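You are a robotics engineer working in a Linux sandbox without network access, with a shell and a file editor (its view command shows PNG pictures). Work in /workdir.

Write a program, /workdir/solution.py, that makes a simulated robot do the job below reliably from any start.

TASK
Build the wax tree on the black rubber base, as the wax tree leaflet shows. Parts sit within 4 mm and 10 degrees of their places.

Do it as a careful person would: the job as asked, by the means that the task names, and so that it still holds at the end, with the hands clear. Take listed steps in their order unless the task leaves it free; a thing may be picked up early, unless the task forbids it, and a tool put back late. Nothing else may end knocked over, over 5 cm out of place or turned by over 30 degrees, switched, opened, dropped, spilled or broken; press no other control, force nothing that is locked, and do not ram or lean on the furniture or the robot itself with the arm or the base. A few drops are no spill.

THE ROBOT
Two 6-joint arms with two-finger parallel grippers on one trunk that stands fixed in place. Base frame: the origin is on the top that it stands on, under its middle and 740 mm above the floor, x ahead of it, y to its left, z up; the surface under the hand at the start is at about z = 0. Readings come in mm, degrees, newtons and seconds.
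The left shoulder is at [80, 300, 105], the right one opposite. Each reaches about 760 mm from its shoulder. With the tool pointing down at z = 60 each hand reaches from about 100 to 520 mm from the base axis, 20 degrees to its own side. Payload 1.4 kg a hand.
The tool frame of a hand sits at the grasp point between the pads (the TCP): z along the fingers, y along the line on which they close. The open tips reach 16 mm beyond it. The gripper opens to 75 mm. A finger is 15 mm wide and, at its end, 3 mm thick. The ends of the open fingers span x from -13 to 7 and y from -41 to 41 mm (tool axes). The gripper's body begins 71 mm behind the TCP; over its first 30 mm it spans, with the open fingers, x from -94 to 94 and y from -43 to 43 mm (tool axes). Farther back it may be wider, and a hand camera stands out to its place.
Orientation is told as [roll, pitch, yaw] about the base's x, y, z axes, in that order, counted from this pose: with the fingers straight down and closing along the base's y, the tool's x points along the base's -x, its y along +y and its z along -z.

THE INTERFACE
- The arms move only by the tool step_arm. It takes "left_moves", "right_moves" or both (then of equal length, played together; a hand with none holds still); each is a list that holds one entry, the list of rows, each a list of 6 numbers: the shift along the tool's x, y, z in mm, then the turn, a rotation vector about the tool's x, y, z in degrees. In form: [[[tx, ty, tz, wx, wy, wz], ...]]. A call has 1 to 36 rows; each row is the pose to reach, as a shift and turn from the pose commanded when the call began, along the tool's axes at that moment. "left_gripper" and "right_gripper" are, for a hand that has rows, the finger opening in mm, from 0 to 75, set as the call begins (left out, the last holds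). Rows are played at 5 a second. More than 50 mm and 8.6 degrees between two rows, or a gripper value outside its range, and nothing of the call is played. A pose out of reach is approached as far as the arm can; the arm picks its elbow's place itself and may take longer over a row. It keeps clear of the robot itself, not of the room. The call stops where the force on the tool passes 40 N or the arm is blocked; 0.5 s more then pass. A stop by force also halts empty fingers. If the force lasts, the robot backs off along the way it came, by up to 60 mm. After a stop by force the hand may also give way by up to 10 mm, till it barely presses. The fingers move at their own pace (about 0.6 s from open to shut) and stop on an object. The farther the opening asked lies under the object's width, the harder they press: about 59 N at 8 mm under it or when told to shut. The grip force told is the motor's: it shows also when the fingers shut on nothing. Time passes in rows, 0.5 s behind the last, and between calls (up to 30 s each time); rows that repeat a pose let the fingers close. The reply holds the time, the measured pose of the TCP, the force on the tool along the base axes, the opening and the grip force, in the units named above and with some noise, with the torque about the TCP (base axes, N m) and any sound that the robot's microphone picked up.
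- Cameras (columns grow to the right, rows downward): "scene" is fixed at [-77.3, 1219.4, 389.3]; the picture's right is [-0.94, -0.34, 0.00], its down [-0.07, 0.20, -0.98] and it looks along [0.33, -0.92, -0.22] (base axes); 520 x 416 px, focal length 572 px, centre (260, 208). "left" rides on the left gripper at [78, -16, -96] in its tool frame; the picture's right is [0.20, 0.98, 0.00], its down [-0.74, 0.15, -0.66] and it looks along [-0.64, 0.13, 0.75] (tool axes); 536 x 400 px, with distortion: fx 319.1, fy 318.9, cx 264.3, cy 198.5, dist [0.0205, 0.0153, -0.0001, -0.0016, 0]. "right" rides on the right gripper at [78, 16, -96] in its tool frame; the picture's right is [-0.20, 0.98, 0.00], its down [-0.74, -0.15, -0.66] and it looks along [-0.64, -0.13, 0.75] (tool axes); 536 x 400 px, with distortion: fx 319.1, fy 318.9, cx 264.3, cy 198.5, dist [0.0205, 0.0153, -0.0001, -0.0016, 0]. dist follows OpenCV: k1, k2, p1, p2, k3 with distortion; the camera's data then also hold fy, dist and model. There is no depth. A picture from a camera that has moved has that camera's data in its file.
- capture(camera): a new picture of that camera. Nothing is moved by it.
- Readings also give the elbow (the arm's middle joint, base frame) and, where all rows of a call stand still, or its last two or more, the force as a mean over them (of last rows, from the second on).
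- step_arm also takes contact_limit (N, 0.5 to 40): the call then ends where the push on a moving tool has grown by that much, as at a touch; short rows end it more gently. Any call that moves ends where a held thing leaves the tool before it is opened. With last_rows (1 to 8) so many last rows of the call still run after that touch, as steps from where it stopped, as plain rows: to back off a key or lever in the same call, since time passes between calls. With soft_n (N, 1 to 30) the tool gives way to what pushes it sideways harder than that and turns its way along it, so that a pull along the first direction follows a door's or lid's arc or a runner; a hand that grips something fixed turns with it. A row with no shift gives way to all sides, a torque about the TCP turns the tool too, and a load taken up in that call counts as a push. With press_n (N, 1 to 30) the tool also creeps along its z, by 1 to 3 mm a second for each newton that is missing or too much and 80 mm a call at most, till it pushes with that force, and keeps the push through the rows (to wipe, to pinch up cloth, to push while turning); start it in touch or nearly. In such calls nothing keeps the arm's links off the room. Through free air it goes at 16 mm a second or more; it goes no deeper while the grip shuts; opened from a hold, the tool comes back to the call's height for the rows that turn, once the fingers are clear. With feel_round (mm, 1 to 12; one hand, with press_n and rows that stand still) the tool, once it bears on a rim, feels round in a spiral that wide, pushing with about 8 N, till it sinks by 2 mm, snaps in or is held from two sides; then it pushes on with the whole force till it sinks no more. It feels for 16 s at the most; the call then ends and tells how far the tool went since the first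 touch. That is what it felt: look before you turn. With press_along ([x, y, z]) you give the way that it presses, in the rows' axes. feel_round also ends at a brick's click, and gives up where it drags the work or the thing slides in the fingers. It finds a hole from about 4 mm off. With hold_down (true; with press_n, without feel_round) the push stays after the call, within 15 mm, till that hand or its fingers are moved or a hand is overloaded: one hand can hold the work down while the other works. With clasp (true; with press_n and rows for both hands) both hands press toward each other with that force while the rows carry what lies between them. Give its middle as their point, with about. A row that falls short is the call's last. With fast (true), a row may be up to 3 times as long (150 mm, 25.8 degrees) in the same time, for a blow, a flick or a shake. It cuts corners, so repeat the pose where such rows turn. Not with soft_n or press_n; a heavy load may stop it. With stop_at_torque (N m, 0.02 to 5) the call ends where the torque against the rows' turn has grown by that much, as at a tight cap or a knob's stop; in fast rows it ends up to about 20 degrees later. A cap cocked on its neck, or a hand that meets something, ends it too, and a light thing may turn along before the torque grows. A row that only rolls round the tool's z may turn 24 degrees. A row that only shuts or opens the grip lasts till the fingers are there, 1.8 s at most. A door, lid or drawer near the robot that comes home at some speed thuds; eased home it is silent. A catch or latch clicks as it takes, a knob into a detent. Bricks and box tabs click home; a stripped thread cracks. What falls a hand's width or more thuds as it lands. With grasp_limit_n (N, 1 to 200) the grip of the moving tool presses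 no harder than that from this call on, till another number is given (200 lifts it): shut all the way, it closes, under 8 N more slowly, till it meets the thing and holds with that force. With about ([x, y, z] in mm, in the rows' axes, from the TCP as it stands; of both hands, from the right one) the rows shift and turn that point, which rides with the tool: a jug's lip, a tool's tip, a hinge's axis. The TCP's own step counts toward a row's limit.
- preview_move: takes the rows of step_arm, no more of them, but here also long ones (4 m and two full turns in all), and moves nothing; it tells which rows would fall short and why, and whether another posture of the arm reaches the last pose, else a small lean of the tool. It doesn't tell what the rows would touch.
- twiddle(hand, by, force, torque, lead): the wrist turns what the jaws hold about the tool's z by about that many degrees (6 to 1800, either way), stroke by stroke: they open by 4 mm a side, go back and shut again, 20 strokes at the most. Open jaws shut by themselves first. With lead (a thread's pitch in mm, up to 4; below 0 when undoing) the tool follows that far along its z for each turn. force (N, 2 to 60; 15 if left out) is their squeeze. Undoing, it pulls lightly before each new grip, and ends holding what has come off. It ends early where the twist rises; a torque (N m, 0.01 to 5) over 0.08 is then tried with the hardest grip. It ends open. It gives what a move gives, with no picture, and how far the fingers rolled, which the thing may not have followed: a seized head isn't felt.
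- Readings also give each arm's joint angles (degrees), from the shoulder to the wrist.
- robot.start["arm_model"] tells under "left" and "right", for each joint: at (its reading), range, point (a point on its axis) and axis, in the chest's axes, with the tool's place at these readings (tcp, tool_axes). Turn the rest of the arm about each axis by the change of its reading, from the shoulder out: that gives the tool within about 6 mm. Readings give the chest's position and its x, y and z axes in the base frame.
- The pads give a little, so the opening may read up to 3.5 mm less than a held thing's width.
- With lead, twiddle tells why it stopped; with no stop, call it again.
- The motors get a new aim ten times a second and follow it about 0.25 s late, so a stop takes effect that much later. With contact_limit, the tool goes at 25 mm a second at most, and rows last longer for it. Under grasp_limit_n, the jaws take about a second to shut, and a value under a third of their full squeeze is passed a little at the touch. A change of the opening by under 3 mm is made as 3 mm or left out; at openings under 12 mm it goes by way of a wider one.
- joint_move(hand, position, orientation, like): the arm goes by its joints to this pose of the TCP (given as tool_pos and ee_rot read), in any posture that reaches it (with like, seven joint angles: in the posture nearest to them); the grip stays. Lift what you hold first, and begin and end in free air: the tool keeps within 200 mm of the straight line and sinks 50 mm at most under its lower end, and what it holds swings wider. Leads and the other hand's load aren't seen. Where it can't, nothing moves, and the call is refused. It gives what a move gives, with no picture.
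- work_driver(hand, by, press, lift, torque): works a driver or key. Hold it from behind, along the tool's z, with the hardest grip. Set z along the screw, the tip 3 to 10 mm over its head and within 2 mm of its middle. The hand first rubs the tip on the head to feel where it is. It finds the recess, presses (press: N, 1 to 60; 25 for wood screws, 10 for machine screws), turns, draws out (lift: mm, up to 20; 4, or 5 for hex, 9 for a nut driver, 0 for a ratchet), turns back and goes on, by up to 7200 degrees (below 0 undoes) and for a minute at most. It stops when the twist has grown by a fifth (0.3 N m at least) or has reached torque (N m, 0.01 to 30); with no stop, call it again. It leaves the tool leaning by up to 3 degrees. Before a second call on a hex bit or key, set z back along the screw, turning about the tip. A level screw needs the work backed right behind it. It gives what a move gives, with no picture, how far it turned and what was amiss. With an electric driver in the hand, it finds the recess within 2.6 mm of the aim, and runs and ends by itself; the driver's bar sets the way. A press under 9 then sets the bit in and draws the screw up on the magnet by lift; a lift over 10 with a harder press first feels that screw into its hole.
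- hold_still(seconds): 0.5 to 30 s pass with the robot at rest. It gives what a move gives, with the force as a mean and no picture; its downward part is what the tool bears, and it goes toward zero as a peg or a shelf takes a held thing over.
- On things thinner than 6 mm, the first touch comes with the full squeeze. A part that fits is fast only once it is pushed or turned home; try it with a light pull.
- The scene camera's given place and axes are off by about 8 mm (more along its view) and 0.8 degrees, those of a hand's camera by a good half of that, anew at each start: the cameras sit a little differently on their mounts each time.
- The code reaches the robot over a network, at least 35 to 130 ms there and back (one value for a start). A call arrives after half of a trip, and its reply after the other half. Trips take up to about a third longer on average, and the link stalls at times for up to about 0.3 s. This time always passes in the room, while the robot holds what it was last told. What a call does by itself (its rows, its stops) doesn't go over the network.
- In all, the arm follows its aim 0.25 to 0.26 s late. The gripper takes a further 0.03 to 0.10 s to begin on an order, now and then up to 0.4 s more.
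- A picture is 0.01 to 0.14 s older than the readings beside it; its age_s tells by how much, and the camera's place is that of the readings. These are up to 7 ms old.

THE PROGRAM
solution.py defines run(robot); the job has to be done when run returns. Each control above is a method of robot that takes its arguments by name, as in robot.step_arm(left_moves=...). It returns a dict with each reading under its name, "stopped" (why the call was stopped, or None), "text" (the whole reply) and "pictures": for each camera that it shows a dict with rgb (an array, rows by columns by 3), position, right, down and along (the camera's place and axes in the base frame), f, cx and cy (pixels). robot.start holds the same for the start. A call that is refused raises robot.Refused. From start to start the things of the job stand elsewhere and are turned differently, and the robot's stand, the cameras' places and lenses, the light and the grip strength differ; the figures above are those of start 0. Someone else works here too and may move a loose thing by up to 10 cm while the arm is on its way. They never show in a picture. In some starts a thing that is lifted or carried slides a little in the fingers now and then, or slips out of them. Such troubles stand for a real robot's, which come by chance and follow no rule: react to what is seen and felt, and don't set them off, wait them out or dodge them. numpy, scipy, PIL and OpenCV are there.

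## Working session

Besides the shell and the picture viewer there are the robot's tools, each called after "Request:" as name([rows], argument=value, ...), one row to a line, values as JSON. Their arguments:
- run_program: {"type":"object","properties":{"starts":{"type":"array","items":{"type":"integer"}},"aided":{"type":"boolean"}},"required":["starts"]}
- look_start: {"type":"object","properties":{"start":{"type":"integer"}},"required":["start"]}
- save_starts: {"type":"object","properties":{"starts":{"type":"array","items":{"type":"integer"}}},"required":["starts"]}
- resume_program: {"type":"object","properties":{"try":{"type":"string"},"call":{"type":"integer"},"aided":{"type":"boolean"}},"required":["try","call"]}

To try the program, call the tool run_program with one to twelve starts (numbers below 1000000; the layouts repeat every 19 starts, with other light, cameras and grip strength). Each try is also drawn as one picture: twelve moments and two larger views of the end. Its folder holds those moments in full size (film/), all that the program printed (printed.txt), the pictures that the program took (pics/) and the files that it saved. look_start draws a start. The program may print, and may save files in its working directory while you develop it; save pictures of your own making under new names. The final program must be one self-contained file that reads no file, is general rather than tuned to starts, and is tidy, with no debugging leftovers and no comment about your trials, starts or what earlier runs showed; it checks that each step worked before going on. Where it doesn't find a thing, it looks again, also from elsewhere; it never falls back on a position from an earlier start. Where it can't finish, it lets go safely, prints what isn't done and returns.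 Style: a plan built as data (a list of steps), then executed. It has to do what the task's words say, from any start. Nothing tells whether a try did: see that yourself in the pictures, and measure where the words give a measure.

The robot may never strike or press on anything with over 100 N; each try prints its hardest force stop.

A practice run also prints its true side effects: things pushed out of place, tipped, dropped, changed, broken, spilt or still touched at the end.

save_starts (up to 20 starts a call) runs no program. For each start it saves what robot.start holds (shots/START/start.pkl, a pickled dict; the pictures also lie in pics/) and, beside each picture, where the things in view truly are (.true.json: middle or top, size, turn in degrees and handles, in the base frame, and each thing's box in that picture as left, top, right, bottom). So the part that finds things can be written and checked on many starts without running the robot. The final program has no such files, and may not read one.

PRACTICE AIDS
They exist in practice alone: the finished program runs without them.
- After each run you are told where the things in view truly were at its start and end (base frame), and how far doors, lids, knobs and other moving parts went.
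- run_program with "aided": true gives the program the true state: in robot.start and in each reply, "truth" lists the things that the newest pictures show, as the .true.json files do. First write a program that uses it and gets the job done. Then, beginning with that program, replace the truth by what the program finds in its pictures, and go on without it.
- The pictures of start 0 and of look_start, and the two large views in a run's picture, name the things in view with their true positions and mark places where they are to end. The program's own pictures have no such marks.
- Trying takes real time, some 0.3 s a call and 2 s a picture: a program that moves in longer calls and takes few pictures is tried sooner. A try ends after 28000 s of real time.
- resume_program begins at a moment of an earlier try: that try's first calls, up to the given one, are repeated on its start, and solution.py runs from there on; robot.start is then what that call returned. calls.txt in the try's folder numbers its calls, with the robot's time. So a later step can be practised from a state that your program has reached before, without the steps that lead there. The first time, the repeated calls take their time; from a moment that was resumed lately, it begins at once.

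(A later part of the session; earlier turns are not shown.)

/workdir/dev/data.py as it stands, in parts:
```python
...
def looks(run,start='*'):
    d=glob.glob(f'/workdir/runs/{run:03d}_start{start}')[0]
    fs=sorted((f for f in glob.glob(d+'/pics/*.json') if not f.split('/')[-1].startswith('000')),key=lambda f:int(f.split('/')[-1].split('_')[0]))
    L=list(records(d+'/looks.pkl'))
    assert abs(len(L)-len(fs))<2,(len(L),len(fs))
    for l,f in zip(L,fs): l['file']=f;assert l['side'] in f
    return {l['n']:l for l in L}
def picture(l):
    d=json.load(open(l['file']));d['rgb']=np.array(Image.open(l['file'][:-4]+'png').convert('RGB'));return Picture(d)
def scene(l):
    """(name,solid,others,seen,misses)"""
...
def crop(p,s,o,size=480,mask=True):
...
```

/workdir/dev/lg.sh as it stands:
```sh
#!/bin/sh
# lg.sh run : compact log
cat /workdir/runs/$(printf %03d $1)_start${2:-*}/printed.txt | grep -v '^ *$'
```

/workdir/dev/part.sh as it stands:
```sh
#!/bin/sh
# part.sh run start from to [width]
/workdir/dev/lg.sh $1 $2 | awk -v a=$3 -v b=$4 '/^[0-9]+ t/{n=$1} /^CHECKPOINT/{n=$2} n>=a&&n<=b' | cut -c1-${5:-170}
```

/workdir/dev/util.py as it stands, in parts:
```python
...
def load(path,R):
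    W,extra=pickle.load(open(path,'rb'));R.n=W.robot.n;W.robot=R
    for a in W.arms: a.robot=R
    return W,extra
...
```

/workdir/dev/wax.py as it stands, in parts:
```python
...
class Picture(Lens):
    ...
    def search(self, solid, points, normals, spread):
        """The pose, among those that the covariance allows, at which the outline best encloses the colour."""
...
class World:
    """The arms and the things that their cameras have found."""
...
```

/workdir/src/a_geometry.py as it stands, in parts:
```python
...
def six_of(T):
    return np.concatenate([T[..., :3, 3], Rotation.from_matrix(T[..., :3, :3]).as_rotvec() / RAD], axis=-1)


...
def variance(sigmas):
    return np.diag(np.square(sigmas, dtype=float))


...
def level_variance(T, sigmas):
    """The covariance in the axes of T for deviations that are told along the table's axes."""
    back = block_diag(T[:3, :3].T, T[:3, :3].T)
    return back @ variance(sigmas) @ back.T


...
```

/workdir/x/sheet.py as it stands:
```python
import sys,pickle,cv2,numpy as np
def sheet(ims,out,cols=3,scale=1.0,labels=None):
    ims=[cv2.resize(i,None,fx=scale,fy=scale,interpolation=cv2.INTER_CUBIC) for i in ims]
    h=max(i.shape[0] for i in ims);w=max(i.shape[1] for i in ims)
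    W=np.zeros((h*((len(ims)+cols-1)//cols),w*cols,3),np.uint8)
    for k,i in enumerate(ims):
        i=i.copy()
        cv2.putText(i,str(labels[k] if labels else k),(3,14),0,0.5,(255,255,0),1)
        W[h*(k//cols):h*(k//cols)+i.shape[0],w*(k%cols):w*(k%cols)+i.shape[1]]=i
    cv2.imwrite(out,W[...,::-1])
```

View /workdir/v/a.png

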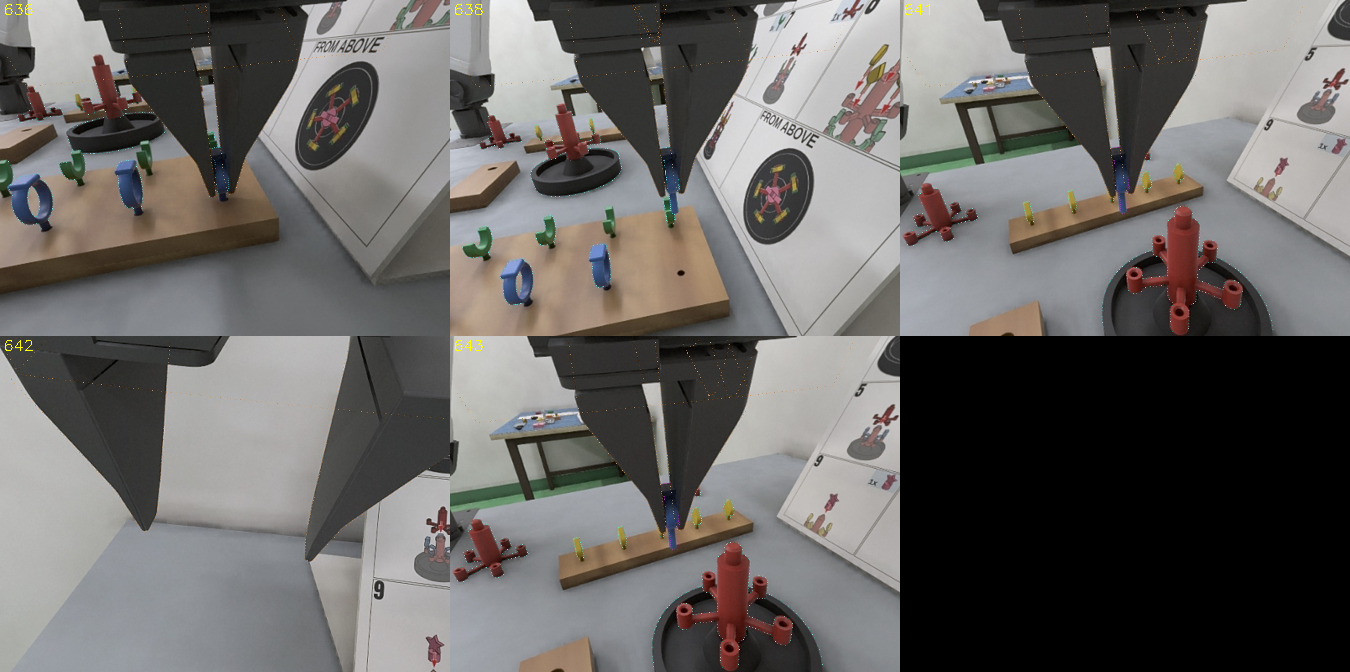

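```bash
cd /workdir && cat dev/data.py dev/ev.py; cd dev; python3 data.py 19:5 636:ring 638:ring 641:ring:m 643:ring:m
```

```text
from util import *
import json,glob
from PIL import Image
def looks(run,start='*'):
    d=glob.glob(f'/workdir/runs/{run:03d}_start{start}')[0]
    fs=sorted((f for f in glob.glob(d+'/pics/*.json') if not f.split('/')[-1].startswith('000')),key=lambda f:int(f.split('/')[-1].split('_')[0]))
    L=list(records(d+'/looks.pkl'))
    assert abs(len(L)-len(fs))<2,(len(L),len(fs))
    for l,f in zip(L,fs): l['file']=f;assert l['side'] in f
    return {l['n']:l for l in L}
def picture(l):
    d=json.load(open(l['file']));d['rgb']=np.array(Image.open(l['file'][:-4]+'png').convert('RGB'));return Picture(d)
def scene(l):
    """(name,solid,others,seen,misses)"""
    hands=[Solid('black',sh,T@shift(s*o/2*Y)) for T,o in l['tools'] for s,sh in FINGERS.items()]+[Solid('black',PALM,T) for T,o in l['tools']]
    def inview(s):
        m=carry(s.pose,s.shape.middle);return (np.abs(m[:2])<m[2]*np.array([.83,.62])+1.3*s.shape.radius).all()
    S=[(n,Solid(KINDS[n].colour,KINDS[n].shape,T),a,b) for n,T,a,b in l['things']];S=[s for s in S if inview(s[1])];hands=list(filter(inview,hands))
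    for n,s,a,b in S:
        o=hands+[x[1] for x in S if x[1] is not s];P=l['cam']@s.pose
        if KINDS[n].foot and P[2,3]<14 and lean(P)<30: o.append(Solid('wood',BOARD,inv(l['cam'])@shift(P[:3,3]*[1,1,0])))
        yield n,s,o,a,b
def crop(p,s,o,size=480,mask=True):
    P,N=p.contour(s,o);px,n,_=p.project(s.pose,P,N);off,f=p.edges(s.colour,px,n,2)
    u=p.pixels(carry(s.pose,s.shape.points));w=int((u.max(0)-u.min(0)).max())+14;c=((u.max(0)+u.min(0)-w)/2).astype(int);K=size/w
    im=cv2.resize(cv2.warpAffine(255*(p.rgb/255).clip(0,1)**.8,np.c_[np.eye(2),-c],(w,w)).astype(np.uint8),(size,size),interpolation=cv2.INTER_LINEAR)
    m=cv2.resize(cv2.warpAffine(p.masks[s.colour],np.c_[np.eye(2),-c],(w,w)),(size,size))>.5
    if mask: im[cv2.morphologyEx(m.astype(np.uint8),cv2.MORPH_GRADIENT,np.ones((2,2)))>0]=255
    for u,d,e,ok in zip(px,n,off,f):
        a=((u-c+.5)*K).astype(int);b=((u+d*e-c+.5)*K).astype(int)
        cv2.line(im,a,b,(255,255,0));cv2.circle(im,b,2,((0,255,255) if abs(e)<1 else (255,255,0)) if ok else (255,0,255),-1)
    return im
if __name__=='__main__':
    r=sys.argv[1].split(':');L=looks(int(r[0]),*r[1:]);ims=[];lab=[]
    for a in sys.argv[2:]:
        n,name,*m=a.split(':');l=L[int(n)];p=picture(l)
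        for nm,s,o,seen,mis in sorted(scene(l),key=lambda x:norm(x[1].pose[:3,3])):
            if nm.startswith(name) and (not m or mis) and len(p.contour(s,o)[0]): ims.append(crop(p,s,o));lab.append(a);break
    sheet(ims,'../v/a.png',4,1,lab)
from data import *
import collections
stat=collections.defaultdict(list);bad=[]
rng=np.random.default_rng(0)
for a in sys.argv[2:]:
  r=a.split(':');L=looks(int(r[0]),*r[1:])
  for n in list(L)[::int(sys.argv[1])]:
    l=L[n];p=picture(l)
    for nm,s,o,seen,mis in scene(l):
        d=norm(s.pose[:3,3])
        if d>330: continue
        sg=np.array([.4,.4,.4,1,1,2]);f=p.fit(s._replace(pose=s.pose@motion(sg*rng.normal(size=6))),variance(sg),o)
        if f and f.count>.8*319/d*s.shape.radius:
            P,N=p.contour(s,o);px,out,_=p.project(f.pose,P,N);off,fd=p.edges(s.colour,px,out,2);g=fd&(abs(off)<1.5)
            if g.sum()>3: stat[a,nm,l['side']].append((f.share,off[g].mean(),off[g].std()))
            if f.share<.6: bad.append(f'{a} {n}:{nm[:2]}({f.share:.2f})')
for k in sorted(stat):
    v=np.array(stat[k]);print(k,len(v),'share %.2f low %.2f bias %.2f sd %.2f'%(v[:,0].mean(),(v[:,0]<.7).mean(),v[:,1].mean(),v[:,2].mean()))
print(len(bad),bad[:40])
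```

View /workdir/v/a.png

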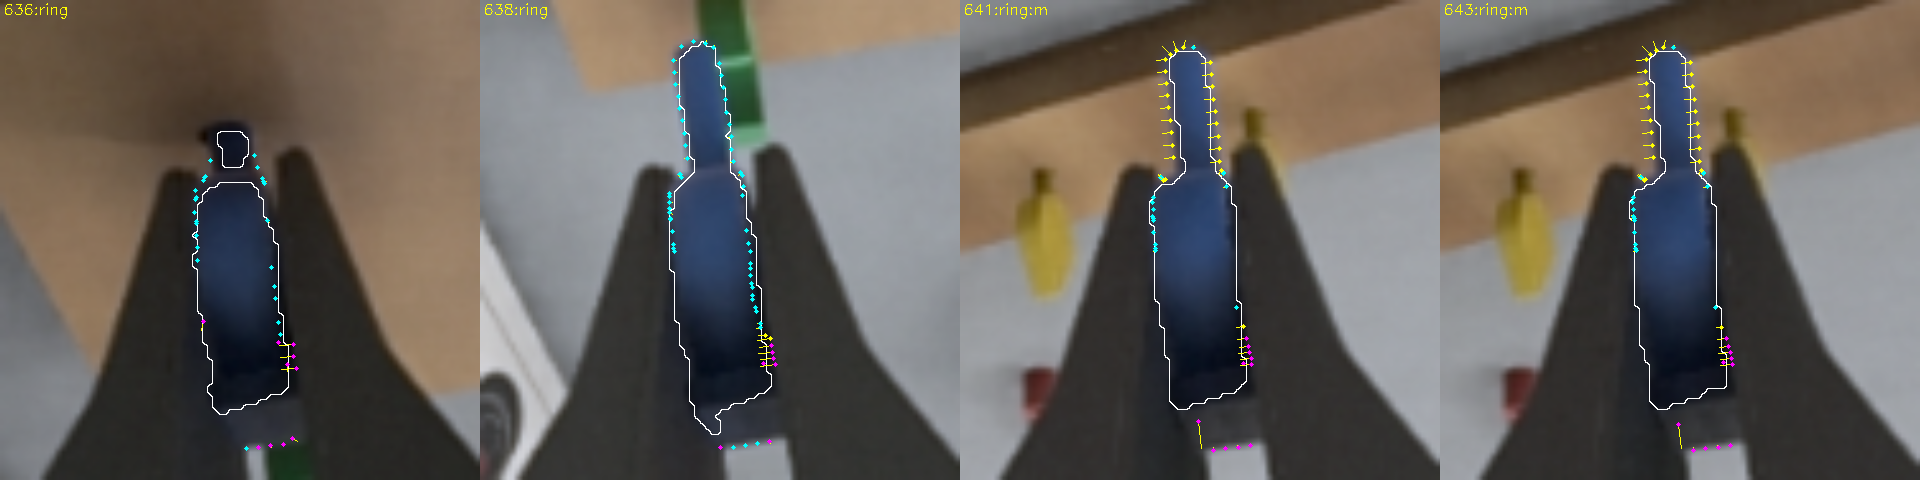

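```bash
cd /workdir/dev; export OMP_NUM_THREADS=1 OPENBLAS_NUM_THREADS=1; cat > t.py <<'E'
from data import *
ims=[];lab=[]
for run,st,n,sg in ((19,0,587,None),(19,0,591,None),(19,5,641,[3,.5,3,3,9,3])):
    L=looks(run,st);l=L[n];p=picture(l)
    for nm,s,o,seen,mis in scene(l):
        if mis:
            sp=variance(sg) if sg else level_variance(l['cam']@s.pose,World.SHOVE)+variance([.5,.5,.5,.5,.5,1])
            f0=p.fit(s,variance([.3,.3,.3,.3,.3,.6]),o)
            f=p.fit(s,sp,o,True);print(n,nm,f0.share,f0.count,f.share,f.count,six_of(inv(s.pose)@f.pose))
            ims+=[crop(p,s,o,320),crop(p,s._replace(pose=f.pose),o,320)];lab+=[str(n)]*2
sheet(ims,'../v/a.png',6,1,lab)
E
python3 t.py
```

```text
587 drop 0.3684210526315789 38 0.42105263157894735 38 [ 0.67  3.08 -0.08 -0.99  0.02 -0.68]
591 drop 0.4166666666666667 36 0.4444444444444444 36 [ 0.4   2.97 -0.17 -1.    0.09 -1.58]
641 ring 0.7735849056603774 53 0.8292682926829268 41 [ 1.23  0.76  0.18 -0.29 -2.18  4.11]
```

View /workdir/v/a.png

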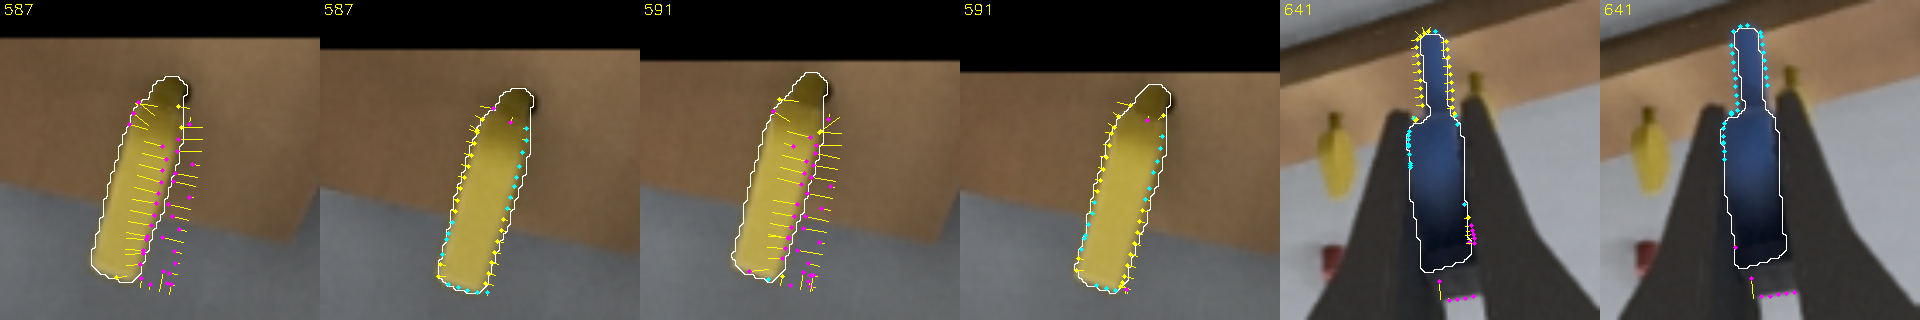

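```bash
cd /workdir; dev/part.sh 19 4 755 762 150 | grep -v TREE; dev/part.sh 19 4 823 831 150| grep -v TREE; echo; dev/part.sh 19 5 1858 1863 150| grep -v TREE; dev/part.sh 19 5 2183 2188 150| grep -v TREE; cd dev; cat > t.py <<'E'
from util import *
class R0: pass
W,_=load('/workdir/runs/019_start4/ck_557.pkl',R0())
E
ls ../runs/019_start4/ck_*|tr '\n' ' '
```

```text
755 t1387.5 look l wh0.96/164/0
      glide left [ 14.  22.  78.  57. -11.  25.] err [-0.02  0.32  0.07  0.02 -0.29  0.2 ] [470. 395. 126.] F [-0.5  0.3 -0.3]
757 t1390.7 look l 
      glide left [-13.   9.  81.  79.   0.   0.] err [-0.02  0.01  0.32 -0.31 -0.11  0.1 ] [358. 233. 178.] F [-1.1 -0.1 -1.5]
759 t1394.5 look l wh0.98/105/1 ba1.00/52/0 ri0.77/64/2 ri0.98/53/3 ri0.89/45/3 ri1.00/57/2 cr0.97/32/1 cr0.97/34/1
      glide left [-30.  22.  67.  66.   0.   0.] err [11.87 -9.51 11.21  8.81 -0.2   0.11] [383. 198. 177.] F [0.2 0.4 0.1]
Setting a ring: the left arm fell short.
762 t1397.4 look l wh0.98/53/2 ri0.98/49/2 ri1.00/37/3 cr0.96/25/1 cr1.00/35/1
823 t1529.8 look r cr0.96/26/0 cr1.00/26/1 cr1.00/26/1
      glide right [ 61.   0.  93.  82.   2. -36.] err [ 0.15  0.42 -0.3  -0.11  0.31  0.09] [192. -75. 169.] F [ 1.2 -0.5  0. ]
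      glide right [ 76.  18.  83.  82.  -3. -43.] err [-0.08  0.02 -0.04  0.53  0.18 -0.  ] [160.  -2. 123.] F [-0.5  0.6 -0.1]
826 t1534.7 look r ba1.00/31/0 cr1.00/36/1 st1.00/47/1 cr1.00/37/1
      glide left [  0. -28. 110.  84.   0.   0.] err [-0.02  0.03 -0.12  0.29 -0.04 -0.11] [202. 299. 189.] F [0.3 0.4 0.1]
      glide right [ 81.  38.  53.  66.  11. -25.] err [ 0.08 -0.34  0.68 -0.37 -0.3   0.15] [103. 191. 124.] F [0.4 0.8 0.2]
829 t1545.1 look r dr0.95/20/1 dr0.95/21/1 dr0.95/21/0
Setting a ring: the right arm has no free way.
830 t1545.1 look l wh0.87/47/0 ba0.99/70/1 dr0.95/20/1 dr1.00/21/3 ri0.94/32/4 ri0.88/24/1 dr0.87/23/4 ri0.97/33/1 dr0.96/23/0 cr0.96/24/1
831 t1545.1 look r dr0.95/20/1 dr1.00/21/0 dr0.95/21/0
Setting a ring: the right arm has no free way.

1858 t3678.4 look r dr0.81/21/6 0.82/17/407 0.82/17/140 dr0.82/17/49 dr0.80/15/3
      glide right [ 10.  39.  51.  84.   8. -48.] err [ 0.16 -0.36  0.26 -0.8   0.01 -0.13] [ 471. -240.  127.] F [ 2.2 -0.6  2. ]
1860 t3683.1 look r ba1.00/30/1 drMISS LOST ['drop(657.8,-229.3,5.0 y137 l0.2 e1 m1)']
      glide right [21. 43. 34. 78.  0.  0.] err [-0.03 -0.84  3.28 -1.34  0.08 -0.11] [ 497. -139.  164.] F [-0.7 -0.3 -0.5]
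Setting a crescent: the right arm fell short.
1863 t3687.8 look l dr1.00/21/1 dr0.95/22/1 dr1.00/21/0 dr0.95/19/1
2187 t4395.8 look r wh0.88/126/0 dr0.93/28/1
Setting a crescent: the right arm has no free way.
2188 t4395.8 look l dr1.00/20/3 dr1.00/21/0 dr0.95/21/1 dr0.89/19/2
../runs/019_start4/ck_117.pkl ../runs/019_start4/ck_149.pkl ../runs/019_start4/ck_188.pkl ../runs/019_start4/ck_224.pkl ../runs/019_start4/ck_259.pkl ../runs/019_start4/ck_295.pkl ../runs/019_start4/ck_331.pkl ../runs/019_start4/ck_367.pkl ../runs/019_start4/ck_403.pkl ../runs/019_start4/ck_557.pkl ../runs/019_start4/ck_63.pkl ../runs/019_start4/ck_669.pkl 
```

```bash
cd /workdir; sed -n '759,762p' runs/019_start4/calls.txt | cut -c1-300; cat > dev/rel.py <<'E'
import sys,glob,re,numpy as np
np.set_printoptions(precision=1,suppress=True,linewidth=200)
def puts(d):
    last=None;cur=None;out=[];name='';nud=0
    for l in open(d+'/printed.txt'):
        if l.startswith('PICK'): w=l.split();name=w[3][:2];n=int(w[1]);side=w[2][0];width=w[-3];nud=sinks=0;var=''
        if 'nudge' in l: nud+=1
        if 'SINK' in l: sinks+=1
        if l.startswith('VARIANT'): var=l.split()[1]
        m=re.search(r'in seat \[([^\]]*)\]',l)
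        if m:
            last=np.array(m[1].split(),float)
            if cur: cur['after'].append(last)
        if re.search(r'grip \((?!0,)',l) and last is not None and not cur: cur=dict(name=name,n=n,side=side,width=width,before=last,after=[],nud=nud,sinks=sinks,var=var)
        if l.startswith('CHECK'):
            if cur and cur['after']: out.append(cur)
            cur=last=None
    return out
if __name__=='__main__':
    P=[dict(p,d=d.split('start')[1]) for r in sys.argv[2:] for d in sorted(glob.glob(f'/workdir/runs/{int(r):03d}_*')) for p in puts(d)]
    P=[p for p in P if p['name'] in('ri','cr','dr')]
    if sys.argv[1]=='v':
        for p in P: print(p['d'],p['n'],p['name'],p['side'],p['width'],p['var'],p['nud'],p['sinks'],p['before'],p['after'][-1][3:])
    for v in sorted({p['var'] for p in P}):
      for k in('ri','cr','dr'):
        Q=[p for p in P if p['name']==k and p['var']==v]
        if not Q: continue
        A=np.array([p['after'][-1] for p in Q]);ln=np.hypot(A[:,3],A[:,4])
        print(v,k,len(Q),'leaning %.2f'%(ln>3.5).mean(),'yaw rms %.1f max %.1f'%(np.sqrt((A[:,5]**2).mean()),abs(A[:,5]).max()),'before yaw rms %.1f'%np.sqrt(np.mean([p['before'][5]**2 for p in Q])),'nudges %.1f sinks %.2f'%(np.mean([p['nud'] for p in Q]),np.mean([p['sinks'] for p in Q])))
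E
python3 dev/rel.py s 18 19
```

```text
759 1394.5 s capture
760 1396.6 s step_arm
761 1397.4 s joint_move
762 1397.4 s capture
 ri 53 leaning 0.47 yaw rms 2.5 max 5.5 before yaw rms 2.1 nudges 3.3 sinks 1.19
 cr 44 leaning 0.39 yaw rms 2.1 max 5.3 before yaw rms 1.5 nudges 3.5 sinks 1.30
 dr 37 leaning 0.78 yaw rms 3.2 max 9.8 before yaw rms 1.8 nudges 3.2 sinks 1.11
```

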